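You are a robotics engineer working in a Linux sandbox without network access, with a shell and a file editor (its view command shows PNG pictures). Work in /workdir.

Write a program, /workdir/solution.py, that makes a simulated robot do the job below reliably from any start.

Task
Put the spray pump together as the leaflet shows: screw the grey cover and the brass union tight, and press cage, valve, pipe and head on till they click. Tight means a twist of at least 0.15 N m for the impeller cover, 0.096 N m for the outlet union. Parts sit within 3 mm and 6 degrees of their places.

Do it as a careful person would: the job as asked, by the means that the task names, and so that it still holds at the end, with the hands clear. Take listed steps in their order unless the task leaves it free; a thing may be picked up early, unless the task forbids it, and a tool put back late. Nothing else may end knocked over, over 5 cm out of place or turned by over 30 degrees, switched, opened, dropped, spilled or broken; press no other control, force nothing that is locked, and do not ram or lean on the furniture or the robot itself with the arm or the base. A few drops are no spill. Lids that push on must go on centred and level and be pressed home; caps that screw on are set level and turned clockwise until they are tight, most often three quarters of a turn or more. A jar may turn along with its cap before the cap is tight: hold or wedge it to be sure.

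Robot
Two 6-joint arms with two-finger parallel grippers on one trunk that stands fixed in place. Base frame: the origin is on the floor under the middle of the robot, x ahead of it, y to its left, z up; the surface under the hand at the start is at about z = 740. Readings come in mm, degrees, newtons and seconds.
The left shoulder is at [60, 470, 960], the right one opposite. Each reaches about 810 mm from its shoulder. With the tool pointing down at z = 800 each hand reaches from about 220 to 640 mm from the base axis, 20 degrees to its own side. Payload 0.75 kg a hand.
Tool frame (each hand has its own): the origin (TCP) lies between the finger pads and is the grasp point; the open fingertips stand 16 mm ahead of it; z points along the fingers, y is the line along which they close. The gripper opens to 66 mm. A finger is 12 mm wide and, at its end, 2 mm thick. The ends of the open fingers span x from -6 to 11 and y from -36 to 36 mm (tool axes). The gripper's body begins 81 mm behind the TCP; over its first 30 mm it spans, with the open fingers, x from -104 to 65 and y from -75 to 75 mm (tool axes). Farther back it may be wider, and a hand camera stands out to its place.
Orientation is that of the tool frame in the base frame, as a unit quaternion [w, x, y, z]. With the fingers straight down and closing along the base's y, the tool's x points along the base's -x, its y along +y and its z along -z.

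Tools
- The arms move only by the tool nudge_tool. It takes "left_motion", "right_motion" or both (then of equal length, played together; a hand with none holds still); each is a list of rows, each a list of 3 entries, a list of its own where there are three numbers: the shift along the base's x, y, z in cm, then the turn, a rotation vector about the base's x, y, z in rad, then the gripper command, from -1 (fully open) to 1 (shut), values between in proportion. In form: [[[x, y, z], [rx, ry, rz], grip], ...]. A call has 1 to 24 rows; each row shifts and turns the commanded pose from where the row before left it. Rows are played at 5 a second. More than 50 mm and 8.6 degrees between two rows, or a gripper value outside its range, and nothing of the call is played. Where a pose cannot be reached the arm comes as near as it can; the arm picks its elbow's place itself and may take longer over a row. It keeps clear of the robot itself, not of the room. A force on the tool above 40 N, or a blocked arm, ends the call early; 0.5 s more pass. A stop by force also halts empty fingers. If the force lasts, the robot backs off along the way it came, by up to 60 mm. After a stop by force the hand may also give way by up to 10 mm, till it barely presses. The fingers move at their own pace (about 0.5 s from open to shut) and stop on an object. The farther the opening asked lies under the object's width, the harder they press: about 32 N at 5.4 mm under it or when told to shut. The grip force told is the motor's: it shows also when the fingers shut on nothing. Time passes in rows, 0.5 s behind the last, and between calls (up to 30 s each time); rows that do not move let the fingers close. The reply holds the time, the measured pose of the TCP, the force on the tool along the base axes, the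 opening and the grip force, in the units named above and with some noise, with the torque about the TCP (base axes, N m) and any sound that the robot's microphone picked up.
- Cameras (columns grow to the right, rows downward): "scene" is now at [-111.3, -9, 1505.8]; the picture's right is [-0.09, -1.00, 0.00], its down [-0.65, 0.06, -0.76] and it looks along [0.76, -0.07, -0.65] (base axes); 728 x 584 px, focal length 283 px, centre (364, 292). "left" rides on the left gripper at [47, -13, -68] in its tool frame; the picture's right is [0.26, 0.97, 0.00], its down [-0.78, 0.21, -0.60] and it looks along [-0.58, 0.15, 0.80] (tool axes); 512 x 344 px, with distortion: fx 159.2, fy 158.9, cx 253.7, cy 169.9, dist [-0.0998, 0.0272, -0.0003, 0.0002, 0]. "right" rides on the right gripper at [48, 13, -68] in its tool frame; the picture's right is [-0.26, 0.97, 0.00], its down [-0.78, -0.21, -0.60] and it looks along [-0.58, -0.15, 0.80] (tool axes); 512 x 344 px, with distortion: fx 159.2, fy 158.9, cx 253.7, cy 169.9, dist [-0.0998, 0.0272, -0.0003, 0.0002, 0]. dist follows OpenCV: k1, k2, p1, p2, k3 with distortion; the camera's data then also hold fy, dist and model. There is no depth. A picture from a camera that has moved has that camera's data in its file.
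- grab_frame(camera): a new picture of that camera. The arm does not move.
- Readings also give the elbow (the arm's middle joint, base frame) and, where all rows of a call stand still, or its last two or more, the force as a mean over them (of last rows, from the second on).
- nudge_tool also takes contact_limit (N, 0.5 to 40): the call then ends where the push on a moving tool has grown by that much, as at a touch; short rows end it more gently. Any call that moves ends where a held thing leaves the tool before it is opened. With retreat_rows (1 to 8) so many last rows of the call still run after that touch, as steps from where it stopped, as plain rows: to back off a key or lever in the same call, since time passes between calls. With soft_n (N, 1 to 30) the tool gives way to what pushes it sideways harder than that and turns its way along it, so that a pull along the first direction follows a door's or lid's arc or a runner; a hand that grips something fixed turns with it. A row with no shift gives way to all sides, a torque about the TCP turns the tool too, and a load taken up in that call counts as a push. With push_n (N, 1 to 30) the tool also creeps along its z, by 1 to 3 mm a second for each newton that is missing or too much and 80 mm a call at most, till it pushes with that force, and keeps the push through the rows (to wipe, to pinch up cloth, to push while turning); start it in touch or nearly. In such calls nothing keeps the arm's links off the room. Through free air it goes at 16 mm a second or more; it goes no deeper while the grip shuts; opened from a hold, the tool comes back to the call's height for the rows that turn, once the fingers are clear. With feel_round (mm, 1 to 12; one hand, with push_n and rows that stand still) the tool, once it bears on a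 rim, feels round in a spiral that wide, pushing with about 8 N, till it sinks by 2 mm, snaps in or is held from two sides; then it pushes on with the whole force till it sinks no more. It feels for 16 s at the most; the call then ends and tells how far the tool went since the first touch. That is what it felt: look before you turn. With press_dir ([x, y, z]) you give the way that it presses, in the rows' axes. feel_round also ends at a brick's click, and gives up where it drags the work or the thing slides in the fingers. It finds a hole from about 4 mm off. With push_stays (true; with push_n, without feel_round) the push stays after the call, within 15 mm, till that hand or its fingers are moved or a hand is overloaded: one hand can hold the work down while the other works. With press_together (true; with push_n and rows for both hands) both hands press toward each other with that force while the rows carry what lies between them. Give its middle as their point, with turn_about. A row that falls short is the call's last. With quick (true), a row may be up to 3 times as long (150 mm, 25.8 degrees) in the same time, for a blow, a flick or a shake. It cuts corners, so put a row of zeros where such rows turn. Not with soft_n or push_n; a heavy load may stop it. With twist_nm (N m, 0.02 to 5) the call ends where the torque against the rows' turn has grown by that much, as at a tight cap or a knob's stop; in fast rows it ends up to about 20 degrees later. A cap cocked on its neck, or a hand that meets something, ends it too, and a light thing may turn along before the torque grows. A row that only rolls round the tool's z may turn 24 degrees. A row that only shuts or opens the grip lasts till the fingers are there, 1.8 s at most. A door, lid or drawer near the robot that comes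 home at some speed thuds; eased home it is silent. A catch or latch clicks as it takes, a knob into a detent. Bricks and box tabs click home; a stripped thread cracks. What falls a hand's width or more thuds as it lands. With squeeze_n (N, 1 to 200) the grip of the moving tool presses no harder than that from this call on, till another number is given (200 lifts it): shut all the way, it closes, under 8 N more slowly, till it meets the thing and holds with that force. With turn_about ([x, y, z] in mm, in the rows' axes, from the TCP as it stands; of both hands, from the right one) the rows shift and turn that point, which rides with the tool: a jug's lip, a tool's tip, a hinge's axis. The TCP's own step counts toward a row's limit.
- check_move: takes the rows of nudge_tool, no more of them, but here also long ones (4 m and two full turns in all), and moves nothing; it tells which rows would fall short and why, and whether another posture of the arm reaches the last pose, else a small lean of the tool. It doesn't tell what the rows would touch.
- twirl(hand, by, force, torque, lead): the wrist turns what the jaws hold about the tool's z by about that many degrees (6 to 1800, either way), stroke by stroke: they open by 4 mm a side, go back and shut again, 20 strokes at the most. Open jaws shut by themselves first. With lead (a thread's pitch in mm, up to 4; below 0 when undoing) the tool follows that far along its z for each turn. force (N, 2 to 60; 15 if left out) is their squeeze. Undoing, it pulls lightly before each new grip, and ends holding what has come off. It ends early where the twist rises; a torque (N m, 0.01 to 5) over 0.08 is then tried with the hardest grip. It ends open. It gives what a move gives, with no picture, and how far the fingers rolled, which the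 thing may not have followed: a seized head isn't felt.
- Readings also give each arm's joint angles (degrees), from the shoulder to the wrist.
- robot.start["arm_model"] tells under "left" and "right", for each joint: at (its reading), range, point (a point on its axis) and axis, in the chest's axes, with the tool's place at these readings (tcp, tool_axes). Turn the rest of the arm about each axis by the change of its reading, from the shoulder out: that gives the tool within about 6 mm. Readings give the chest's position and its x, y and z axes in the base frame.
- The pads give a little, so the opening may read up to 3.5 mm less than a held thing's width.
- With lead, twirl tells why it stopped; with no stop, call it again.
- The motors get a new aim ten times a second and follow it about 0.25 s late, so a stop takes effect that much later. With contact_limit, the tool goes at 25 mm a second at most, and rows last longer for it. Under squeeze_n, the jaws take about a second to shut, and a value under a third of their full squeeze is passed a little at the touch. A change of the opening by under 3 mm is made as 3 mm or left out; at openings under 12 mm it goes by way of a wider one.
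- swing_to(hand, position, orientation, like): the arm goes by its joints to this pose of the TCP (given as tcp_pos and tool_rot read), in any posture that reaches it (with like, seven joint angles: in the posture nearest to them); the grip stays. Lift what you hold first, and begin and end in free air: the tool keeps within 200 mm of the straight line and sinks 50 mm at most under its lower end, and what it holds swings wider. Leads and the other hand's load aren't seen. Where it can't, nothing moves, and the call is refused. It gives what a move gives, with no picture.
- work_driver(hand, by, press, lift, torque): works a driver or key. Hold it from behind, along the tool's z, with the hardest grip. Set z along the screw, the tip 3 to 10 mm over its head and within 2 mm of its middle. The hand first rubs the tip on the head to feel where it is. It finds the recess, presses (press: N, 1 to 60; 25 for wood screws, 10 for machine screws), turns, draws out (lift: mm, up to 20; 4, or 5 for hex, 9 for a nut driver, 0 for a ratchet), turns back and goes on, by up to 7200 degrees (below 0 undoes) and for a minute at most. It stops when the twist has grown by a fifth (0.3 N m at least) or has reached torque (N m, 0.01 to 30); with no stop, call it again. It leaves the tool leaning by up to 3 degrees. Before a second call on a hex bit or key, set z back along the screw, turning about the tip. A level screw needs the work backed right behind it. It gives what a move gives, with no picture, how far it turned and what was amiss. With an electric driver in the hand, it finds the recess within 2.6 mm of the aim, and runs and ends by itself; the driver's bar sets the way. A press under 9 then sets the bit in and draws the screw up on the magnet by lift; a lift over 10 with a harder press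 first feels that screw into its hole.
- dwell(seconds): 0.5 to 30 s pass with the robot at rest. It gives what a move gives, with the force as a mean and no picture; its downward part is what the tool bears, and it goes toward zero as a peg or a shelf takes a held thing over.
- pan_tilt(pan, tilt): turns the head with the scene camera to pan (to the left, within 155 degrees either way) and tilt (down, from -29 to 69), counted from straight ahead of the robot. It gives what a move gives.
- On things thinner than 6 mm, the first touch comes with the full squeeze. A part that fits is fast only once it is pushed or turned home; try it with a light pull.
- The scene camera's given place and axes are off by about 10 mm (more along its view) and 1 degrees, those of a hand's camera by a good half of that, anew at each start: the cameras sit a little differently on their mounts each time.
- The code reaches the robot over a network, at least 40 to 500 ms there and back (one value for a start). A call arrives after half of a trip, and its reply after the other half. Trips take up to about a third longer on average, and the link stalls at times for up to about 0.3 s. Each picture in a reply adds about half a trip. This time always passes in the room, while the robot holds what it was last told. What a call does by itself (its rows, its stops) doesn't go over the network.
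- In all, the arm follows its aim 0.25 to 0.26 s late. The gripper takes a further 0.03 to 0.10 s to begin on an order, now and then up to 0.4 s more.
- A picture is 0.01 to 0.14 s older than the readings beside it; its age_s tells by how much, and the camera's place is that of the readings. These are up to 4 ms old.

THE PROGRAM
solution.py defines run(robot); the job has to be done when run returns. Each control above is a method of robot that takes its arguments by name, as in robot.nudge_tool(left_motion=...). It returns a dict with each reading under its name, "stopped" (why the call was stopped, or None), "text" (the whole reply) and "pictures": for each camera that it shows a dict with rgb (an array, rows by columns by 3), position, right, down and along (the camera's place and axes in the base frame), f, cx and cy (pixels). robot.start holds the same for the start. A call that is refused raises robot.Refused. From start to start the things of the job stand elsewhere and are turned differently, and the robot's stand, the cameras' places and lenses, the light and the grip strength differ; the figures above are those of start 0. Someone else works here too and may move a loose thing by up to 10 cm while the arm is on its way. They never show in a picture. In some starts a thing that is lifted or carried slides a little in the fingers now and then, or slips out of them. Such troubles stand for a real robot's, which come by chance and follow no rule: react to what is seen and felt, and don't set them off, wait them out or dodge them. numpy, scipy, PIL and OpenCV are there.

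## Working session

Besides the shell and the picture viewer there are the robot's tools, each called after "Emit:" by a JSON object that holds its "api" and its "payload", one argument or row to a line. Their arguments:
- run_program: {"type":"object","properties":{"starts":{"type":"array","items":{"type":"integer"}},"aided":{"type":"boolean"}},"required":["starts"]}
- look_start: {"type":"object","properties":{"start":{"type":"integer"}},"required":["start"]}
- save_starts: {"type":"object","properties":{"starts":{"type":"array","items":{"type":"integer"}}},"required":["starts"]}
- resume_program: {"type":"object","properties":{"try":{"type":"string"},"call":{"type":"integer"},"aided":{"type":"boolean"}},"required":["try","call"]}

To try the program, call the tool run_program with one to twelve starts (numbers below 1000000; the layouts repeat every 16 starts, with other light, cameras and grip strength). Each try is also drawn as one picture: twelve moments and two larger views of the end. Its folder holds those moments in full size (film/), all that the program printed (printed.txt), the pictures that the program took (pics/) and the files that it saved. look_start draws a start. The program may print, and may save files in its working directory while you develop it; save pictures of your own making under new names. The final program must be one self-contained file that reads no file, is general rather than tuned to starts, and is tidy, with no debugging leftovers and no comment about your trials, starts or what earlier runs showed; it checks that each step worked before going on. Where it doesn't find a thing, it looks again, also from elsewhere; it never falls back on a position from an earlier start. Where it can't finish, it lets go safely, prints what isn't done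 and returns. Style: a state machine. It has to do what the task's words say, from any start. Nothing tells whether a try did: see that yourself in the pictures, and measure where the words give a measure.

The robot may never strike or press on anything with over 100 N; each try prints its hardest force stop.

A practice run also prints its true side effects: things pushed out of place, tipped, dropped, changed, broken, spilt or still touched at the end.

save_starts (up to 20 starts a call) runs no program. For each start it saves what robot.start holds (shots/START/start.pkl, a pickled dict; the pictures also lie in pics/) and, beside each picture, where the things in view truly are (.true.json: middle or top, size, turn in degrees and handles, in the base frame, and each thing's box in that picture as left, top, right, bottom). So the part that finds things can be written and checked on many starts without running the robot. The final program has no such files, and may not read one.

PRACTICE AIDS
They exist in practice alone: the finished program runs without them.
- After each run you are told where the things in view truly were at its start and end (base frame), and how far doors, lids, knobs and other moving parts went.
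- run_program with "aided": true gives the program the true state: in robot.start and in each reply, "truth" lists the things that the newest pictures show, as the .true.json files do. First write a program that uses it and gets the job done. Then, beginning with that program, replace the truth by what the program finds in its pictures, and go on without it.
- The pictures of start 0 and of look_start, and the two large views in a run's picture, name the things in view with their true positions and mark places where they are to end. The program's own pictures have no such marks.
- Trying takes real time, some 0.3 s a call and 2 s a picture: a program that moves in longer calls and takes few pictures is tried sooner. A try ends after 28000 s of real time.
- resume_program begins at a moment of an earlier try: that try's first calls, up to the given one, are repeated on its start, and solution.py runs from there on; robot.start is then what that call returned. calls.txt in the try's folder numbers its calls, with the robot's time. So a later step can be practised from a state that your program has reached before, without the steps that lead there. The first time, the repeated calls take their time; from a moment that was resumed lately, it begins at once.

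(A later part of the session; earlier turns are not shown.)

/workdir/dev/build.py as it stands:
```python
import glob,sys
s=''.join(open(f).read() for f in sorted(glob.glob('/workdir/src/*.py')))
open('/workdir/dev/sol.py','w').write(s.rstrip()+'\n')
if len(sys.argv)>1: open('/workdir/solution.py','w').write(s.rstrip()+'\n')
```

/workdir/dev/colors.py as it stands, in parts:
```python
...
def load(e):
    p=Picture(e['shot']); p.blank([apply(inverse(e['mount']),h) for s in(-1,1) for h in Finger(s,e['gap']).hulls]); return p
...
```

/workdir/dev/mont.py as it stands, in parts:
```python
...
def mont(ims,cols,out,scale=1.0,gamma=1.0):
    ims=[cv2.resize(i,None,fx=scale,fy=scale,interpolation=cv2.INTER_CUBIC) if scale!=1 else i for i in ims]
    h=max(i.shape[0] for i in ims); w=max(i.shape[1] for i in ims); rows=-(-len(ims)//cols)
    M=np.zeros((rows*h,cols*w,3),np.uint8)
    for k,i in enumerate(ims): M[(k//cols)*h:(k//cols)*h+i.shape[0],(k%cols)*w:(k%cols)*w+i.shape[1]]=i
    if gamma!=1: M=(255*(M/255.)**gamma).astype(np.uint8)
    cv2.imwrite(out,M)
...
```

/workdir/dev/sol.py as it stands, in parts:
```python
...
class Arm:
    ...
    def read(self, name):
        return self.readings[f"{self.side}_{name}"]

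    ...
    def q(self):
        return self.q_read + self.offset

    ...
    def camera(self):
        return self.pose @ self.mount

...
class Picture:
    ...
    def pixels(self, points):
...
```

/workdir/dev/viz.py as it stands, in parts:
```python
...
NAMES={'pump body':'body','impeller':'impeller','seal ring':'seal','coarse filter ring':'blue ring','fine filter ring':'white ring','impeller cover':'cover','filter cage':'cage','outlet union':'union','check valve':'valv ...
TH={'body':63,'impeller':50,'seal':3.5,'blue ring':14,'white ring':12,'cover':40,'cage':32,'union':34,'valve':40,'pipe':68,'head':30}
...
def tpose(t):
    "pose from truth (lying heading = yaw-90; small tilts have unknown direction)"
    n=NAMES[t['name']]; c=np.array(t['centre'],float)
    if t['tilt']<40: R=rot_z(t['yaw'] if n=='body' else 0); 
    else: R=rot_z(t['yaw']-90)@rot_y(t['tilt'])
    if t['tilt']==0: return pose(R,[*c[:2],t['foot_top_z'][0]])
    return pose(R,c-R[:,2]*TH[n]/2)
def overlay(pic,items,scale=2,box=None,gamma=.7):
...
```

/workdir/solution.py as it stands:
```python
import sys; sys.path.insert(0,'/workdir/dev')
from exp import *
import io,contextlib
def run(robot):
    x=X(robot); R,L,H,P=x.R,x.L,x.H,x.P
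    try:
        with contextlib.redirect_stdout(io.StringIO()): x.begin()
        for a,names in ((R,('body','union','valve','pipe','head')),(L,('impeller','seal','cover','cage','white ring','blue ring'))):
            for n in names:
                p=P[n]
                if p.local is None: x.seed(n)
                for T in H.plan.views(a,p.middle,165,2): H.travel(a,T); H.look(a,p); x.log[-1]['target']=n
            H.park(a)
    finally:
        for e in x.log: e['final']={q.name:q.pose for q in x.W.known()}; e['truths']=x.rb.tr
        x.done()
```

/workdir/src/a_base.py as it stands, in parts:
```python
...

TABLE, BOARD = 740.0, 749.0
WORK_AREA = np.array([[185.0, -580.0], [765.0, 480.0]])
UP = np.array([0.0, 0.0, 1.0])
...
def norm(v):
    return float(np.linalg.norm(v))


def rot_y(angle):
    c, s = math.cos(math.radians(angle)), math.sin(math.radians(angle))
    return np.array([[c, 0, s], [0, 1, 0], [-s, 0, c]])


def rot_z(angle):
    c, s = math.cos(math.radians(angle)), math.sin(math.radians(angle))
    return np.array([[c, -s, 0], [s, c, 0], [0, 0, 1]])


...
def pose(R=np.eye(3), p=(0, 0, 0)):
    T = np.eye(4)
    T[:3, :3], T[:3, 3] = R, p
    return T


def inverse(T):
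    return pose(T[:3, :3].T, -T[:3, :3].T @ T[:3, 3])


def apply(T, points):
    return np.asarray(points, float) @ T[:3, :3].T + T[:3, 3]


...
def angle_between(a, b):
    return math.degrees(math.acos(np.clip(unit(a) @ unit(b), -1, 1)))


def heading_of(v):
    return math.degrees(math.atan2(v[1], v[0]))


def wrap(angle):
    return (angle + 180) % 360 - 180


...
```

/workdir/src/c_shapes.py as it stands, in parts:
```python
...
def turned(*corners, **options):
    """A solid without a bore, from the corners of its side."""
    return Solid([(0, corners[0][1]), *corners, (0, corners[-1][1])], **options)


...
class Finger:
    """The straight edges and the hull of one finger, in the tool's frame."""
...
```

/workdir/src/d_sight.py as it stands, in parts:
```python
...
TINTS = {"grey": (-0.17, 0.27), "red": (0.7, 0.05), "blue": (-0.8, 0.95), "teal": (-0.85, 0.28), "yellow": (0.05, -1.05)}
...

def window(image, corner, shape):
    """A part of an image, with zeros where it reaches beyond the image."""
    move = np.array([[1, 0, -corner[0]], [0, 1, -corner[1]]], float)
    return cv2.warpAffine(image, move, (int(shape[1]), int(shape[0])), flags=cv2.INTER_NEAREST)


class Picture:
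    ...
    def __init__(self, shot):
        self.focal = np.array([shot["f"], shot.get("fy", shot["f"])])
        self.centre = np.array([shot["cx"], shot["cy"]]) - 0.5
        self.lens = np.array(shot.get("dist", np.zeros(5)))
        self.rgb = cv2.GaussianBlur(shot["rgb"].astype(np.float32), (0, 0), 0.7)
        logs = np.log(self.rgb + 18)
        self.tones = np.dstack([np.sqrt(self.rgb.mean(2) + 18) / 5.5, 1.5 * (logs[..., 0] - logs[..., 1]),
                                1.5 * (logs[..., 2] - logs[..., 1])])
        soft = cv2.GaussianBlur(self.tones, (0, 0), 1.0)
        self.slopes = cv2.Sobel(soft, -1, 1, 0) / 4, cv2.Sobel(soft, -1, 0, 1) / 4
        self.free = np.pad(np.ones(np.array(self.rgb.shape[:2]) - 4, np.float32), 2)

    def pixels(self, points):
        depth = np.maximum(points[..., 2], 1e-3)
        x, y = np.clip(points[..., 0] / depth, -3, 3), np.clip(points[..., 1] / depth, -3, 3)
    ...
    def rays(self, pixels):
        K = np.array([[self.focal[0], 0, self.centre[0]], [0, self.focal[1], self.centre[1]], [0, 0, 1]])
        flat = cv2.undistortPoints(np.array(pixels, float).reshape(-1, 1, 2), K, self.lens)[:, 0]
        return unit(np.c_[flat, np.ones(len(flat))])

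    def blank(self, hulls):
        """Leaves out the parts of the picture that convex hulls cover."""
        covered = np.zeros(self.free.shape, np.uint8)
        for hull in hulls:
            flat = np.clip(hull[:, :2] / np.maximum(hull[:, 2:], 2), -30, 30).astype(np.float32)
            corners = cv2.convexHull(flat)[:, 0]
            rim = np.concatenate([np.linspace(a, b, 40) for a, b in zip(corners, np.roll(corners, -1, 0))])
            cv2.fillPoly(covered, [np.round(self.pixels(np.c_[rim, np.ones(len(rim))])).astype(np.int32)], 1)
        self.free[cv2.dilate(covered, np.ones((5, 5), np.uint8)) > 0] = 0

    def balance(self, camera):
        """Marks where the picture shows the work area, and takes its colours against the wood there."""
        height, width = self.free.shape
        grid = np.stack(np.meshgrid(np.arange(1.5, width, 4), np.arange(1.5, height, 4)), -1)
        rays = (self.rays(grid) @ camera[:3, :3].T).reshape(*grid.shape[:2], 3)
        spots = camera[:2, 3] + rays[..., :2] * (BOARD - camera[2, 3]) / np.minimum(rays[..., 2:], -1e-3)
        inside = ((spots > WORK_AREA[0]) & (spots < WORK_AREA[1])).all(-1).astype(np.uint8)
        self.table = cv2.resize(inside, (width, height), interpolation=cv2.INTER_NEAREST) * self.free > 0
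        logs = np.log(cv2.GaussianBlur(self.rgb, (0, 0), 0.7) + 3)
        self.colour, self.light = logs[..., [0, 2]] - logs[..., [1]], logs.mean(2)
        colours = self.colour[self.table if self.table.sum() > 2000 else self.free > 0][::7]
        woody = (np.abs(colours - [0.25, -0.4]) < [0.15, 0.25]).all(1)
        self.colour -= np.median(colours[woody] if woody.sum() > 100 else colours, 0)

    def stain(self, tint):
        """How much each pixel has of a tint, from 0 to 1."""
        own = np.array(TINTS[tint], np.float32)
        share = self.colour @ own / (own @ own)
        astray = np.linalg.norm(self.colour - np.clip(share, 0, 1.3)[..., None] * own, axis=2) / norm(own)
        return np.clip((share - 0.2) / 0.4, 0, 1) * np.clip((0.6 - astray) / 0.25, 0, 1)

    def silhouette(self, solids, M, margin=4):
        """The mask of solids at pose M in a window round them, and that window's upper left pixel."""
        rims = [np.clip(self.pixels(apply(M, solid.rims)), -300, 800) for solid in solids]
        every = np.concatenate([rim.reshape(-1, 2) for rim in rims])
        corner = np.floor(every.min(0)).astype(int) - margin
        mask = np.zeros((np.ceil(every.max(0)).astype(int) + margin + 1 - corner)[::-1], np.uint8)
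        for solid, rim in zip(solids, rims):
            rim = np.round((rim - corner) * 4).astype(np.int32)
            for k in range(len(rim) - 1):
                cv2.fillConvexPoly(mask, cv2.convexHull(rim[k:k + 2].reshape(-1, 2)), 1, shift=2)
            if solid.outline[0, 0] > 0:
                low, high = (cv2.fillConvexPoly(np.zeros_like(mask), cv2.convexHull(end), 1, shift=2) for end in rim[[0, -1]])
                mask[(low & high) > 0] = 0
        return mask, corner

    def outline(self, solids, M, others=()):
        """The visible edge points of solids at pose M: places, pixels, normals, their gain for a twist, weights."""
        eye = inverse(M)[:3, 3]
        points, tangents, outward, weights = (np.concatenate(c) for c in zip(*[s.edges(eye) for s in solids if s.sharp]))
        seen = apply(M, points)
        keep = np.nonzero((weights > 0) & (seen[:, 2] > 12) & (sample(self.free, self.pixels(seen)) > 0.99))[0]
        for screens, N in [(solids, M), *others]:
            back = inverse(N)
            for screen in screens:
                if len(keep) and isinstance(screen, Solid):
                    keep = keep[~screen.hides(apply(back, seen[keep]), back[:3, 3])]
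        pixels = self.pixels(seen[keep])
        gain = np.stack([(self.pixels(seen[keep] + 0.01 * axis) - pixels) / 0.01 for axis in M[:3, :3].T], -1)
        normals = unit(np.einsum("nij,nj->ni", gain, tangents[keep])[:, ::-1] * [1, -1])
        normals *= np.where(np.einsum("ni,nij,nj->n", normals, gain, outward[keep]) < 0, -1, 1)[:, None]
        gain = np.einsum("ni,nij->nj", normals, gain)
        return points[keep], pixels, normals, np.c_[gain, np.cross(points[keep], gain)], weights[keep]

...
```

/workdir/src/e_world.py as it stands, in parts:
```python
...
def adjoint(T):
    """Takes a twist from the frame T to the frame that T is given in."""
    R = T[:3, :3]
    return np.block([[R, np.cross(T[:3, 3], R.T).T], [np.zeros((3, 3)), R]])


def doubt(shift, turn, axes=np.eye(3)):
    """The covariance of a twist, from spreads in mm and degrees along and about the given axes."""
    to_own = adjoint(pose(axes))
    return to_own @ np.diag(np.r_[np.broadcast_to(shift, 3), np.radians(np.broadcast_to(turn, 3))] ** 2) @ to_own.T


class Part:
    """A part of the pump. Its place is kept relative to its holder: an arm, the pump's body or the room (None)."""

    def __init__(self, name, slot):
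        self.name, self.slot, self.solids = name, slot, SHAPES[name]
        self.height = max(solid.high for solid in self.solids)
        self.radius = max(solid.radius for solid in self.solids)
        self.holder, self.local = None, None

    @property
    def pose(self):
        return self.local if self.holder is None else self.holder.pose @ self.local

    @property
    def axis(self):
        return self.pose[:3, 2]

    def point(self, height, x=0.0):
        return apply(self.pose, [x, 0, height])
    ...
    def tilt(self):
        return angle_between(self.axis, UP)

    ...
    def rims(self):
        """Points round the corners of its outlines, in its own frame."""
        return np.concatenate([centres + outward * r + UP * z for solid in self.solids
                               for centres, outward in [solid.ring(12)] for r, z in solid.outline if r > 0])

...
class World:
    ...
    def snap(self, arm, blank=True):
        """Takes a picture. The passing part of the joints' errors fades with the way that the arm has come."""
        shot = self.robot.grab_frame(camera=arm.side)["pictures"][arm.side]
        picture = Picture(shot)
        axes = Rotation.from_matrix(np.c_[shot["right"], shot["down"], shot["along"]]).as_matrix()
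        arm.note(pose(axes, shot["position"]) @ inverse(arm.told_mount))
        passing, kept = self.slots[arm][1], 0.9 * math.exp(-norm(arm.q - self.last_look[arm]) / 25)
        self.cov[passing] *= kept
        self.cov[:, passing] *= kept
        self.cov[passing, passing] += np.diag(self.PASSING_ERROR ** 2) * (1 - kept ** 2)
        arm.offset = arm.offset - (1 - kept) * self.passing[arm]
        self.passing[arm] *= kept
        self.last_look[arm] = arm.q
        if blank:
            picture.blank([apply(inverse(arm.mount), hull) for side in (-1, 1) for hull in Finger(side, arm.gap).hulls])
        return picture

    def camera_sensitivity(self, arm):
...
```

View /workdir/pics/m.png

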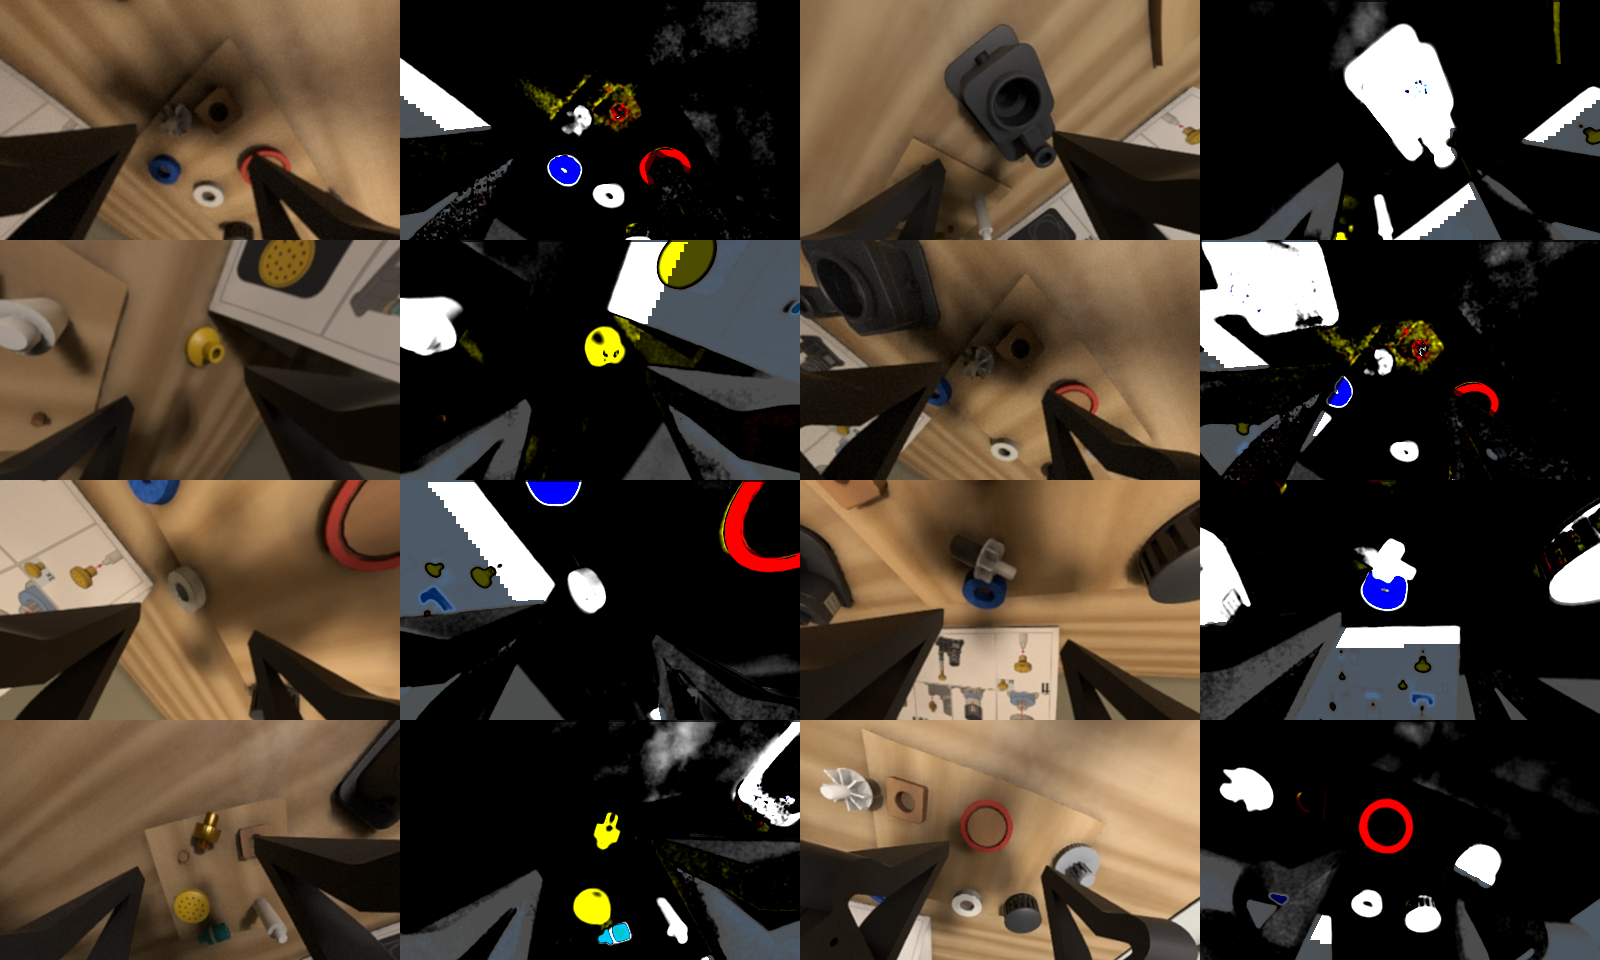

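```bash
cd /workdir; python3 - <<'EOF'
s=open('src/d_sight.py').read()
s=s.replace("np.clip(share, 0, 1.3)[..., None] * own, axis=2) / norm(own)","np.clip(share, 0, 1 + norm(own))[..., None] * own, axis=2) / norm(own)")
s=s.replace('''        """How much each pixel has of a tint, from 0 to 1."""
        own = np.array(TINTS[tint], np.float32)
''','''        """How much each pixel has of a tint, from 0 to 1."""
        own = np.array(TINTS[tint], np.float32)
''')
s=s.replace('''    def outline(self, solids''','''    def slide(self, stain, solids, M, box):
        """Slides a silhouette about a box of pixels: how well it covers the stain at best, and the shift for that."""
        mask, corner = self.silhouette(solids, M)
        band = cv2.dilate(mask, np.ones((7, 7), np.uint8)) - mask
        size = np.array(mask.shape[::-1])
        reach = np.abs(box - size) // 2 + 5
        pattern = (mask / max(mask.sum(), 1) - band / max(band.sum(), 1)).astype(np.float32)
        scores = cv2.matchTemplate(window(stain, corner - reach, (size + 2 * reach)[::-1]), pattern, cv2.TM_CCORR)
        _, best, _, where = cv2.minMaxLoc(scores)
        return best, where - reach

    def likeness(self, stain, solids, M):
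        """How much of the stain a silhouette holds, how much lies round it, and how much lighter it is than that."""
        mask, corner = self.silhouette(solids, M, margin=6)
        stain, free, light = (window(image, corner, mask.shape) for image in (stain, self.free, self.light))
        inside = (mask > 0) & (free > 0)
        band = (cv2.dilate(mask, np.ones((11, 11), np.uint8)) > cv2.dilate(mask, np.ones((3, 3), np.uint8))) & (free > 0)
        if inside.sum() < 10 or band.sum() < 10:
            return 0.0, 0.0, 0.0
        return stain[inside].mean(), stain[band].mean(), np.median(light[inside]) - np.median(light[band])

    def outline(self, solids''')
open('src/d_sight.py','w').write(s)

s=open('src/c_shapes.py').read()
s+='''
# A part's colour, its log brightness against the wood, and the tilts at which it comes to rest.
Look = namedtuple("Look", "tint shade rests")
LOOKS = {"body": Look("grey", -1.1, (0,)), "impeller": Look("grey", 0.0, (0, 74)), "seal": Look("red", -0.3, (0,)),
         "cover": Look("grey", 0.0, (0, 122)), "blue ring": Look("blue", -0.7, (0,)), "white ring": Look("grey", 0.3, (0,)),
         "cage": Look("grey", -1.0, (0, 90, 180)), "union": Look("yellow", -0.6, (90,)), "valve": Look("teal", -0.3, (0, 90)),
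         "pipe": Look("grey", 0.1, (0, 90)), "head": Look("yellow", -0.1, (0, 62, 180))}
'''
open('src/c_shapes.py','w').write(s)

s=open('src/e_world.py').read()
s=s.replace('''        self.holder, self.local = None, None
''','''        self.rims = np.concatenate([solid.rims.reshape(-1, 3) for solid in self.solids])
        self.tint, self.shade, self.rests = LOOKS[name]
        self.holder, self.local = None, None
''')
i=s.index('    @property\n    def rims'); j=s.index('    @property\n    def lowest')
s=s[:i]+s[j:]
s=s.replace('''            picture.blank([apply(inverse(arm.mount), hull) for side in (-1, 1) for hull in Finger(side, arm.gap).hulls])
''','''            picture.blank([apply(inverse(arm.mount), hull) for side in (-1, 1) for hull in Finger(side, arm.gap).hulls])
            picture.balance(arm.camera)
''')
open('src/e_world.py','w').write(s)
EOF
cat > src/e_x_find.py <<'EOF'


# ------------------------------------------------------------------ finding loose parts

Guess = namedtuple("Guess", "merit pose")


def attitudes(part):
    """The ways in which a loose part may be turned."""
    if part.name == "body":
        return [rot_z(yaw) for yaw in range(0, 360, 12)]
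    tilts = (0, 20, 45, 90) if "ring" in part.name or part.name == "seal" else (0, 20, 40, 60, 75, 90, 110, 130, 155, 180)
    return [rot_z(heading) @ rot_y(tilt) for tilt in tilts
            for heading in np.linspace(0, 360, max(1, round(18 * math.sin(math.radians(tilt)))), endpoint=False)]


def oddness(part, R):
    """A small handicap for a tilt at which the part needs something to lean on."""
    return min(0.2, min(abs(angle_between(R[:, 2], UP) - rest) for rest in part.rests) / 200)


def judge(picture, camera, part, T, spread):
    """Fits a part, guessed at T, to a picture and rates the result by its edges, its colour and its tilt."""
    fit = picture.fit(part.solids, inverse(camera) @ T, spread)
    inside, around, shade = picture.likeness(picture.stain(part.tint), part.solids, fit.pose)
    T = camera @ fit.pose
    merit = fit.agreement + inside - around - max(0, abs(shade - part.shade) - 0.45) - oddness(part, T[:3, :3])
    return Guess(merit if fit.size > 12 else 0.0, T)


def spot(picture, camera, part, taken=(), count=8):
    """Guesses at where a picture shows a loose part, the best first. Parts in taken are seen where they are known to be."""
    stain = picture.stain(part.tint) * picture.free
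    blobs = cv2.morphologyEx(((stain > 0.5) & picture.table).astype(np.uint8), cv2.MORPH_CLOSE, np.ones((3, 3), np.uint8))
    eye, to_camera, half, guesses = camera[:3, 3], inverse(camera), UP * part.height / 2, []
    for other in taken:
        mask, corner = picture.silhouette(other.solids, to_camera @ other.pose)
        blobs[window(cv2.dilate(mask, np.ones((5, 5), np.uint8)), -corner, blobs.shape) > 0] = 0
    _, _, boxes, _ = cv2.connectedComponentsWithStats(cv2.morphologyEx(blobs, cv2.MORPH_OPEN, np.ones((2, 2), np.uint8)))

    def resting(R, floor, pixel):
        ray = camera[:3, :3] @ picture.rays(pixel)[0]
        height = floor - ((part.rims - half) @ R[2]).min()
        return pose(R, eye + ray * (height - eye[2]) / min(ray[2], -0.05) - R @ half)

    for *corner, width, height, area in boxes[1:]:
        box = np.array([width, height])
        pixel = corner + box / 2
        M = to_camera @ resting(np.eye(3), BOARD, pixel)
        if area < 25 or M[2, 3] < 50 or not 0.15 < area / max(picture.silhouette(part.solids, M)[0].sum(), 1) < 5:
            continue
        for R, floor in itertools.product(attitudes(part), {"body": [TABLE], "seal": [TABLE + 4, BOSS]}.get(part.name, [TABLE + 5])):
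            cover, shift = picture.slide(stain, part.solids, to_camera @ resting(R, floor, pixel), box)
            guesses.append(Guess(cover - oddness(part, R) / 2, resting(R, floor, pixel + shift)))
    chosen = []
    for merit, T in sorted(guesses, key=lambda guess: -guess.merit):
        if merit > 0.2 and len(chosen) < count and all(differ(part, T, U, 25) for U in chosen):
            chosen.append(T)
    judged = [judge(picture, camera, part, T, resting_doubt(part, T, 2.5, 9)) for T in chosen]
    return sorted(judged, key=lambda guess: -guess.merit)


def differ(part, T, U, angle):
    """Whether two poses of a part are not the same but for a small turn."""
    axis, half = 0 if part.name == "body" else 2, UP * part.height / 2
    return angle_between(T[:3, axis], U[:3, axis]) > angle or norm(apply(T, half) - apply(U, half)) > 12


def resting_doubt(part, T, shift, turn):
    """How far the twist of a resting part may be off; it turns about its middle, and the body only about the upright."""
    about_middle = adjoint(pose(p=UP * part.height / 2))
    spread = doubt([shift, shift, max(shift, 4)], [1, 1, turn] if part.name == "body" else turn, T[:3, :3].T)
    return about_middle @ spread @ about_middle.T
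EOF
sed -i 's/^TABLE, BOARD = 740.0, 749.0/TABLE, BOARD, BOSS = 740.0, 749.0, 761.0/' src/a_base.py
python3 - <<'EOF'
s=open('/workdir/src/d_sight.py').read()
s=s.replace('''        own = np.array(TINTS[tint], np.float32)
        share = self.colour @ own / (own @ own)
        astray = np.linalg.norm(self.colour - np.clip(share, 0, 1 + norm(own))[..., None] * own, axis=2) / norm(own)
        return np.clip((share - 0.2) / 0.4, 0, 1) * np.clip((0.6 - astray) / 0.25, 0, 1)
''','''        if tint not in self.stains:
            own = np.array(TINTS[tint], np.float32)
            share = self.colour @ own / (own @ own)
            astray = np.linalg.norm(self.colour - np.clip(share, 0, 1 + norm(own))[..., None] * own, axis=2) / norm(own)
            self.stains[tint] = np.clip((share - 0.2) / 0.4, 0, 1) * np.clip((0.6 - astray) / 0.25, 0, 1)
        return self.stains[tint]
''')
s=s.replace("np.float32), 2)\n\n    def pixels","np.float32), 2)\n        self.table, self.colour, self.light, self.stains = None, None, None, {}\n\n    def pixels")
open('/workdir/src/d_sight.py','w').write(s)
EOF
python3 dev/build.py; cd dev; cat > evalspot.py <<'EOF'
from colors import *
import time
def err(n,T,t):
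    c=apply(T,[0,0,TH[n]/2]); tilt=angle_between(T[:3,2],UP); d=norm((c-t['centre'])[:2])
    if n=='body': a=abs(wrap(heading_of(T[:3,0])-t['yaw']))
    elif 40<t['tilt']<140: a=angle_between(T[:3,2],tpose(t)[:3,2])
    else: a=abs(tilt-t['tilt'])
    return d,a
if __name__=='__main__':
  for r in sys.argv[1:]:
    L=pickle.load(open('/workdir/runs/045_start%s/log.pkl'%r,'rb')); prev=None; out=[]; t0=time.time()
    for e in L:
        n=e.get('target')
        if not n: continue
        p=load(e); p.balance(e['cam']); part=Part(n,None)
        if prev is None or prev[0]!=n: prev=(n,spot(p,e['cam'],part)); continue
        G=prev[1]; t=[t for t in e['truth'] if NAMES.get(t['name'])==n]; t=t[0] if t else e['truths'][n]
        G2=sorted([(g.merit+h.merit,g.merit,h.merit,*err(n,h.pose,t)) for g in G for h in [judge(p,e['cam'],part,g.pose,resting_doubt(part,g.pose,3,4))]],reverse=True)
        if not G2: out.append(n[:4]+' NONE'); continue
        b=G2[0]; wrong=[g for g in G2 if g[3]>18 or g[4]>25]
        out.append('%s %.2f %.2f e%.0f/%.0f%s w%.1f'%(n[:4],*b[1:],' BAD' if b[3]>18 or b[4]>12 else '',wrong[0][0] if wrong else 0))
    print(r,'%.0fs'%(time.time()-t0),' | '.join(out),flush=True)
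EOF
export OMP_NUM_THREADS=1; (python3 evalspot.py 16 17 18 22 > /tmp/a.txt 2>&1 & python3 evalspot.py 25 27 29 31 > /tmp/b.txt 2>&1; wait); cat /tmp/a.txt /tmp/b.txt
```

```text
16 6s body 1.55 1.41 e2/1 w1.4 | unio 1.59 1.70 e4/1 w2.8 | valv 1.29 1.63 e4/177 BAD w2.9 | pipe 1.53 1.75 e4/1 w2.8 | head 0.91 0.96 e20/169 BAD w1.9 | impe 1.04 0.00 e249/76 BAD w1.0 | seal 1.90 1.73 e2/1 w2.3 | cove 1.44 1.40 e6/153 BAD w2.8 | cage 1.44 1.72 e3/179 BAD w3.2 | whit 1.66 1.75 e4/2 w2.0 | blue 1.78 1.55 e6/2 w2.0
17 6s body 1.69 1.24 e2/0 w1.5 | unio 1.67 1.68 e1/5 w2.6 | valv 1.58 1.38 e4/3 w1.9 | pipe 1.57 1.74 e2/0 w1.5 | head 1.21 0.00 e204/63 BAD w1.2 | impe 1.64 1.48 e1/1 w2.4 | seal 1.88 1.75 e2/2 w2.5 | cove 1.42 1.60 e2/6 w2.7 | cage 1.74 1.73 e3/1 w3.5 | whit 1.86 1.76 e2/2 w1.8 | blue 1.70 1.79 e4/1 w1.5
18 6s body 1.61 1.21 e3/1 w1.0 | unio 1.50 1.62 e3/5 w2.8 | valv 1.66 1.34 e5/5 w2.4 | pipe 1.53 1.74 e4/0 w2.9 | head 1.30 1.24 e7/23 BAD w2.2 | impe 1.40 1.51 e1/6 w2.0 | seal 1.90 1.75 e2/1 w2.4 | cove 1.58 1.56 e2/6 w2.5 | cage 1.68 1.65 e2/179 BAD w3.3 | whit 1.76 1.66 e3/1 w0.7 | blue 1.64 1.77 e2/1 w2.5
22 7s body 1.35 1.51 e5/1 w1.4 | unio 1.52 1.69 e7/3 w2.9 | valv 1.71 1.51 e7/2 w2.2 | pipe 1.50 1.72 e7/0 w2.7 | head 1.51 1.58 e10/2 w2.5 | impe 1.64 1.44 e3/3 w2.3 | seal 1.92 1.78 e4/1 w2.5 | cove 1.55 1.69 e4/9 w2.6 | cage 1.78 1.74 e6/178 BAD w3.5 | whit 1.89 1.78 e7/2 w1.9 | blue 1.86 1.82 e6/1 w2.2
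25 6s body 1.55 1.41 e2/0 w1.6 | unio 1.65 1.57 e2/1 w2.4 | valv 1.67 1.71 e6/2 w2.4 | pipe 1.20 1.72 e5/1 w2.8 | head 1.43 1.44 e2/22 BAD w2.0 | impe 1.57 1.67 e3/2 w2.6 | seal 1.89 1.84 e3/1 w2.5 | cove 1.49 1.72 e2/2 w2.8 | cage 1.62 1.57 e3/154 BAD w3.2 | whit 1.87 1.78 e2/2 w2.7 | blue 1.80 1.23 e1/6 w1.2
27 6s body 0.47 0.58 e40/108 BAD w1.1 | unio 1.67 1.64 e6/1 w2.9 | valv 1.44 1.33 e6/16 BAD w2.3 | pipe 1.49 1.70 e4/1 w1.7 | head 1.54 1.79 e3/1 w2.9 | impe 1.09 0.78 e136/59 BAD w1.9 | seal 1.89 1.85 e5/1 w2.7 | cove 1.56 1.60 e6/6 w2.9 | cage 1.56 1.68 e5/2 w3.2 | whit 1.72 1.80 e5/2 w2.2 | blue 1.78 1.86 e5/2 w2.2
29 6s body 1.14 1.62 e3/0 w1.6 | unio 1.66 1.63 e3/1 w2.5 | valv 1.58 1.73 e2/1 w2.5 | pipe 1.55 1.78 e3/0 w2.9 | head 1.62 1.86 e2/2 w2.8 | impe 1.15 0.72 e141/60 BAD w1.9 | seal 1.78 1.73 e2/2 w2.0 | cove 1.47 1.60 e11/136 BAD w3.1 | cage 1.41 1.42 e2/148 BAD w2.8 | whit 1.64 1.66 e1/1 w1.5 | blue 1.77 1.84 e3/2 w2.1
31 6s body -0.27 0.40 e234/2 BAD w0.1 | unio 1.68 1.68 e3/1 w2.7 | valv 1.64 1.39 e3/5 w2.3 | pipe 1.66 0.85 e3/0 w1.9 | head 1.38 1.43 e2/16 BAD w2.2 | impe 1.46 1.03 e7/7 w1.8 | seal 1.90 1.73 e6/2 w2.4 | cove 1.49 1.60 e5/1 w2.5 | cage 1.66 1.76 e6/2 w3.4 | whit 1.62 1.57 e5/0 w1.3 | blue 1.56 1.63 e7/2 w1.8
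```

```bash
cd /workdir/dev; cat > t.py <<'EOF'
from evalspot import *
ims=[]
for r,n in (('16','head'),('17','head'),('18','head'),('25','head'),('16','valve'),('27','valve'),('16','impeller'),('27','impeller')):
    L=pickle.load(open('/workdir/runs/045_start%s/log.pkl'%r,'rb')); e=[e for e in L if e.get('target')==n][0]; p=load(e); p.balance(e['cam']); part=Part(n,None); t=e['truths'][n]
    G=spot(p,e['cam'],part); print(r,n,t['tilt'],t['yaw'],[('%.2f'%g.merit,*np.round(err(n,g.pose,t)).tolist()) for g in G[:5]], '%.2f'%judge(p,e['cam'],part,e['final'][n],doubt(2,2)).merit)
    M=inverse(e['cam'])@e['final'][n]; cc=p.pixels(apply(M,[0,0,TH[n]/2])).astype(int); h=40; box=(max(0,cc[0]-h),max(0,cc[1]-h),cc[0]+h,cc[1]+h)
    ims.append(overlay(p,[(SHAPES[n],inverse(e['cam'])@G[0].pose,[])],4,box,.6)); ims.append(cv2.resize((p.stain(part.tint)*255).astype(np.uint8)[box[1]:box[3],box[0]:box[2],None].repeat(3,2),None,fx=4,fy=4))
mont(ims,4,'/workdir/pics/m.png',.8)
EOF
OMP_NUM_THREADS=1 python3 t.py
```

```text
16 head 0 -51.0 [('0.91', 16.0, 168.0), ('0.69', 77.0, 58.0), ('0.68', 73.0, 57.0), ('0.66', 78.0, 50.0), ('0.59', 75.0, 171.0)] 1.55
17 head 0 -83.0 [('1.21', 204.0, 63.0), ('1.06', 194.0, 42.0), ('1.03', 203.0, 59.0), ('0.96', 192.0, 23.0), ('0.93', 188.0, 115.0)] 1.60
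18 head 0 89.0 [('1.30', 9.0, 23.0), ('1.22', 16.0, 57.0), ('1.18', 16.0, 63.0), ('1.07', 15.0, 179.0), ('1.06', 12.0, 154.0)] 1.44
25 head 0 112.0 [('1.43', 3.0, 24.0), ('1.32', 4.0, 19.0), ('1.08', 4.0, 63.0), ('1.05', 2.0, 160.0), ('0.74', 79.0, 58.0)] 1.51
16 valve 90 80.0 [('1.29', 3.0, 176.0), ('1.15', 3.0, 145.0), ('0.96', 5.0, 16.0), ('0.86', 13.0, 6.0), ('0.80', 5.0, 149.0)] 1.12
27 valve 115 3.0 [('1.44', 8.0, 19.0), ('1.17', 9.0, 17.0), ('1.17', 6.0, 151.0), ('1.13', 9.0, 58.0), ('1.13', 7.0, 137.0)] 1.41
16 impeller 0 70.0 [('1.04', 249.0, 76.0), ('1.00', 249.0, 77.0), ('0.99', 248.0, 78.0), ('0.97', 248.0, 97.0), ('0.93', 237.0, 58.0)] 1.06
27 impeller 0 28.0 [('1.12', 138.0, 60.0), ('1.10', 136.0, 60.0), ('1.09', 138.0, 56.0), ('1.08', 143.0, 90.0), ('1.04', 144.0, 76.0)] 1.08
```

View /workdir/pics/m.png

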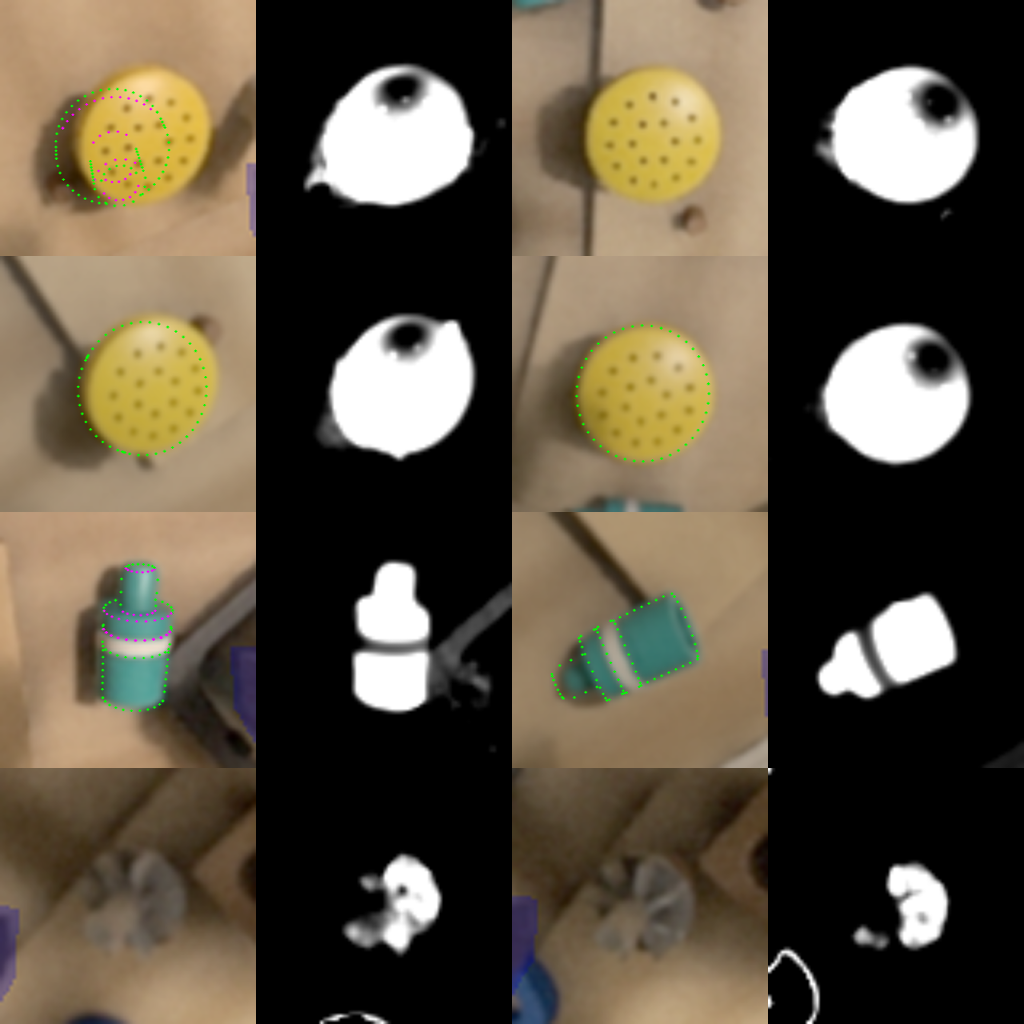

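```bash
cd /workdir/dev; cat > t.py <<'EOF'
from evalspot import *
import sol
j0=sol.judge
def judge(p,cam,part,T,sp):
    g=j0(p,cam,part,T,sp); M=inverse(cam)@T; print('  ',np.round(err(part.name,T,t)),'->',np.round(err(part.name,g.pose,t)),'%.2f'%g.merit,'z %.0f'%apply(g.pose,part.rims)[:,2].min(),'slide %.2f'%p.slide(p.stain(part.tint),part.solids,M,np.array([40,40]))[0]); return g
sol.judge=judge
for r,n in (('16','head'),('17','head')):
    L=pickle.load(open('/workdir/runs/045_start%s/log.pkl'%r,'rb')); e=[e for e in L if e.get('target')==n][0]; p=load(e); p.balance(e['cam']); part=Part(n,None); t=e['truths'][n]
    print(r,e['final'][n][:3,3],t['centre']); G=spot(p,e['cam'],part); print('true'); judge(p,e['cam'],part,e['final'][n],doubt(2,2))
    m,c=p.silhouette(part.solids,inverse(e['cam'])@e['final'][n]); print(m.sum(),m.shape)
EOF
OMP_NUM_THREADS=1 python3 t.py
```

```text
16 [ 583.3 -268.8  748.9] [579.0, -268.0, 764.0]
   [78. 60.] -> [78. 50.] 0.66 z 741 slide 0.58
   [ 76. 180.] -> [ 75. 171.] 0.59 z 740 slide 0.59
   [78. 60.] -> [77. 58.] 0.69 z 740 slide 0.58
   [ 16. 180.] -> [ 16. 168.] 0.91 z 740 slide 0.54
   [71. 60.] -> [72. 54.] 0.50 z 741 slide 0.55
   [79. 60.] -> [80. 63.] 0.54 z 745 slide 0.54
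   [ 79. 155.] -> [ 78. 160.] 0.57 z 747 slide 0.54
   [72. 60.] -> [73. 57.] 0.68 z 743 slide 0.53
true
   [4. 0.] -> [4. 0.] 1.55 z 749 slide 0.58
1435 (53, 52)
17 [ 560.2 -309.2  749. ] [562.0, -307.0, 764.0]
   [205.  60.] -> [204.  61.] 0.88 z 743 slide 0.86
   [206.  60.] -> [204.  63.] 1.21 z 747 slide 0.86
   [204.  60.] -> [203.  59.] 1.03 z 747 slide 0.86
   [204. 155.] -> [205. 147.] 0.84 z 748 slide 0.84
   [193.  20.] -> [192.  23.] 0.96 z 743 slide 0.83
   [191.  90.] -> [190.  95.] 0.85 z 741 slide 0.86
   [195.  40.] -> [194.  42.] 1.06 z 746 slide 0.85
   [190. 110.] -> [188. 115.] 0.93 z 747 slide 0.86
true
   [3. 0.] -> [3. 1.] 1.60 z 749 slide 0.64
1393 (52, 51)
```

```bash
cd /workdir; python3 - <<'EOF'
s=open('src/d_sight.py').read()
s=s.replace('''        self.colour -= np.median(colours[woody] if woody.sum() > 100 else colours, 0)
''','''        self.colour -= np.median(colours[woody] if woody.sum() > 100 else colours, 0)
        woody = ((np.abs(self.colour - [0.06, -0.12]) < [0.14, 0.22]).all(2) * self.free)[..., None]
        self.colour -= cv2.blur(self.colour * woody, (41, 41)) / (cv2.blur(woody, (41, 41))[..., None] + 0.1)
''')
s=s.replace('''    def silhouette(self, solids, M, margin=4):
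        """The mask of solids at pose M in a window round them, and that window's upper left pixel."""
''','''    def silhouette(self, solids, M, margin=6):
        """The mask of solids at pose M in a window round them, and that window's upper left pixel."""
''')
s=s.replace("band = cv2.dilate(mask, np.ones((7, 7), np.uint8)) - mask\n","band = grown(mask, 5) - grown(mask, 1)\n")
s=s.replace("mask, corner = self.silhouette(solids, M, margin=6)","mask, corner = self.silhouette(solids, M)")
s=s.replace("band = (cv2.dilate(mask, np.ones((11, 11), np.uint8)) > cv2.dilate(mask, np.ones((3, 3), np.uint8))) & (free > 0)","band = (grown(mask, 6) > grown(mask, 2)) & (free > 0)")
s=s.replace("self.free[cv2.dilate(covered, np.ones((5, 5), np.uint8)) > 0] = 0","self.free[grown(covered, 2) > 0] = 0")
s=s.replace('''def window(''','''def grown(mask, by):
    return cv2.dilate(mask, cv2.getStructuringElement(cv2.MORPH_ELLIPSE, (2 * by + 1, 2 * by + 1)))


def window(''')
open('src/d_sight.py','w').write(s)
s=open('src/e_x_find.py').read()
i=s.index('def oddness'); j=s.index('def differ')
s=s[:i]+'''def oddness(part, R):
    """A handicap for a tilt at which the part needs something to lean on, and a smaller one for not being upright."""
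    tilt = angle_between(R[:, 2], UP)
    return min(0.25, min(abs(tilt - rest) for rest in part.rests) / 160) + 0.1 * (abs(tilt - part.rests[0]) > 40)


def judge(picture, camera, part, T, spread):
    """Fits a part, guessed at T, to a picture and rates the result by its edges, its colour and how it rests."""
    fit = picture.fit(part.solids, inverse(camera) @ T, spread)
    inside, around, shade = picture.likeness(picture.stain(part.tint), part.solids, fit.pose)
    T = camera @ fit.pose
    lowest = apply(T, part.rims)[:, 2].min()
    afloat = max(0, TABLE - 3 - lowest, lowest - 3 - (BOSS if part.name == "seal" else BOARD))
    merit = fit.agreement + inside - around - max(0, abs(shade - part.shade) - 0.45) - oddness(part, T[:3, :3]) - afloat / 25
    return Guess(merit if fit.size > 12 else 0.0, T)


def spot(picture, camera, part, taken=()):
    """Guesses at where a picture shows a loose part, the best first. The taken parts are accounted for already."""
    stain = picture.stain(part.tint) * picture.free
    eye, to_camera, half, guesses = camera[:3, 3], inverse(camera), UP * part.height / 2, []
    for other in taken:
        mask, corner = picture.silhouette(other.solids, to_camera @ other.pose)
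        stain[window(grown(mask, 2), -corner, stain.shape) > 0] = 0
    blobs = cv2.morphologyEx(((stain > 0.5) & picture.table).astype(np.uint8), cv2.MORPH_OPEN, np.ones((2, 2), np.uint8))
    floors = {"body": [TABLE], "seal": [TABLE + 4, BOSS]}.get(part.name, [TABLE + 5])

    def resting(R, floor, pixel):
        ray = camera[:3, :3] @ picture.rays(pixel)[0]
        height = floor - ((part.rims - half) @ R[2]).min()
        return pose(R, eye + ray * (height - eye[2]) / min(ray[2], -0.05) - R @ half)

    for *corner, width, height, area in cv2.connectedComponentsWithStats(grown(blobs, 1))[2][1:]:
        box = np.array([width, height])
        pixel = corner + box / 2
        M = to_camera @ resting(np.eye(3), BOARD, pixel)
        if area < 50 or M[2, 3] < 50 or not 0.2 < area / max(picture.silhouette(part.solids, M)[0].sum(), 1) < 6:
            continue
        rough, chosen = [], []
        for R, floor in itertools.product(attitudes(part), floors):
            cover, shift = picture.slide(stain, part.solids, to_camera @ resting(R, floor, pixel), box)
            rough.append(Guess(cover - oddness(part, R) / 2, resting(R, floor, pixel + shift)))
        upright = rough[:len(floors)] if part.rests[0] == 0 else []
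        for merit, T in upright + sorted(rough, key=lambda guess: -guess.merit):
            if merit > 0.2 and len(chosen) < 8 and all(differ(part, T, U) for U in chosen):
                chosen.append(T)
        guesses += [judge(picture, camera, part, T, resting_doubt(part, T, 2.5, 9)) for T in chosen]
    return sorted(guesses, key=lambda guess: -guess.merit)


'''+s[j:]
s=s.replace("def differ(part, T, U, angle):","def differ(part, T, U):").replace("> angle or","> 17 or")
open('src/e_x_find.py','w').write(s)
EOF
python3 dev/build.py; cd dev; python3 - <<'EOF'
s=open('evalspot.py').read()
s=s.replace("prev=(n,spot(p,e['cam'],part)); continue","""
            taken=[]
            for o,f in e['fits'].items():
                if o!=n and f[1]>.55 and f[2]>20: q=Part(o,None); q.local=e['cam']@f[0]; taken.append(q)
            prev=(n,spot(p,e['cam'],part,taken)[:8]); continue""")
s=s.replace("a=angle_between(T[:3,2],tpose(t)[:3,2])","a=angle_between(T[:3,2],tpose(t)[:3,2])")
open('evalspot.py','w').write(s)
EOF
export OMP_NUM_THREADS=1; (python3 evalspot.py 16 17 18 22 > /tmp/a.txt 2>&1 & python3 evalspot.py 25 27 29 31 > /tmp/b.txt 2>&1; wait); cat /tmp/a.txt /tmp/b.txt
```

```text
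16 7s body 1.54 1.45 e2/1 w1.3 | unio 1.66 1.67 e4/1 w2.7 | valv 1.24 1.53 e4/177 BAD w2.8 | pipe 1.55 1.79 e4/1 w1.2 | head 1.59 1.61 e4/1 w2.7 | impe 1.26 1.44 e1/3 w1.4 | seal 1.94 1.80 e2/1 w0.0 | cove 1.78 1.63 e1/1 w2.6 | cage 1.52 1.74 e3/1 w3.0 | whit 1.74 1.79 e3/2 w2.3 | blue 1.79 1.57 e6/2 w2.2
17 7s body 1.69 1.28 e2/0 w1.6 | unio 1.65 1.65 e1/6 w2.6 | valv 1.46 1.54 e4/3 w2.3 | pipe 1.58 1.76 e2/0 w1.4 | head 1.60 1.69 e1/12 BAD w2.7 | impe 1.66 1.56 e1/1 w2.2 | seal 1.92 1.79 e2/1 w0.0 | cove 1.61 1.67 e2/3 w2.3 | cage 1.77 1.75 e3/1 w3.3 | whit 1.91 1.77 e2/2 w1.2 | blue 1.77 1.76 e5/1 w1.2
18 8s body 0.76 0.65 e5/13 BAD w1.2 | unio 1.51 1.61 e3/6 w2.7 | valv 1.59 1.26 e5/7 w0.0 | pipe 1.55 1.77 e4/0 w1.3 | head 1.47 1.62 e4/5 w2.3 | impe 1.38 1.49 e1/6 w1.9 | seal 1.92 1.82 e2/1 w0.0 | cove 1.73 1.50 e3/6 w2.2 | cage 1.70 1.67 e2/1 w3.2 | whit 1.84 1.68 e3/0 w0.0 | blue 1.68 1.77 e2/1 w2.4
22 7s body 1.50 1.52 e5/1 w1.2 | unio 1.55 1.66 e7/2 w2.8 | valv 1.63 1.44 e7/2 w0.0 | pipe 1.51 1.73 e7/0 w2.1 | head 1.36 1.36 e9/3 w2.2 | impe 1.65 1.44 e3/3 w2.1 | seal 1.94 1.81 e4/1 w0.0 | cove 1.71 1.85 e6/3 w1.8 | cage 1.79 1.75 e7/1 w3.3 | whit 1.91 1.79 e7/1 w1.2 | blue 1.93 1.82 e6/1 w1.3
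25 6s body 1.58 1.47 e2/0 w1.7 | unio 1.64 1.55 e2/1 w2.5 | valv 1.56 1.61 e6/2 w2.3 | pipe 1.53 1.74 e5/1 w2.6 | head 1.53 1.56 e6/8 w2.8 | impe 1.58 1.74 e3/2 w2.1 | seal 1.91 1.89 e3/2 w2.6 | cove 1.72 1.78 e1/1 w0.0 | cage 1.63 1.58 e3/0 w3.0 | whit 1.91 1.81 e2/1 w2.7 | blue 1.78 1.20 e1/6 w0.9
27 6s body 0.44 0.65 e38/108 BAD w1.1 | unio 1.67 1.62 e6/1 w2.9 | valv 1.28 1.31 e5/3 w2.3 | pipe 1.53 1.74 e4/1 w1.4 | head 1.58 1.78 e3/2 w2.8 | impe 1.26 1.25 e6/2 w1.6 | seal 1.91 1.88 e5/1 w2.5 | cove 1.73 1.75 e5/2 w2.6 | cage 1.61 1.72 e5/2 w3.1 | whit 1.81 1.84 e6/1 w2.4 | blue 1.80 1.87 e5/2 w1.7
29 8s body 1.27 1.64 e3/0 w1.7 | unio 1.65 1.61 e3/1 w2.7 | valv 1.47 1.64 e2/1 w2.3 | pipe 1.58 1.81 e3/0 w2.7 | head 1.63 1.86 e2/2 w2.6 | impe 1.44 1.35 e2/1 w1.8 | seal 1.89 1.77 e2/3 w1.9 | cove 1.78 1.59 e4/7 w2.4 | cage 1.37 1.46 e2/1 w2.3 | whit 1.68 1.65 e1/1 w1.3 | blue 1.77 1.88 e2/2 w1.6
31 7s body 1.28 1.58 e3/0 w1.3 | unio 1.67 1.67 e3/1 w2.8 | valv 1.48 1.32 e3/5 w2.2 | pipe 1.69 0.87 e3/1 w1.6 | head 1.56 1.41 e3/6 w2.4 | impe 1.31 0.98 e6/7 w2.0 | seal 1.94 1.76 e6/2 w0.0 | cove 1.76 1.61 e5/1 w0.0 | cage 1.68 1.76 e6/2 w3.2 | whit 1.63 1.57 e5/0 w0.0 | blue 1.59 1.68 e7/2 w1.5
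```

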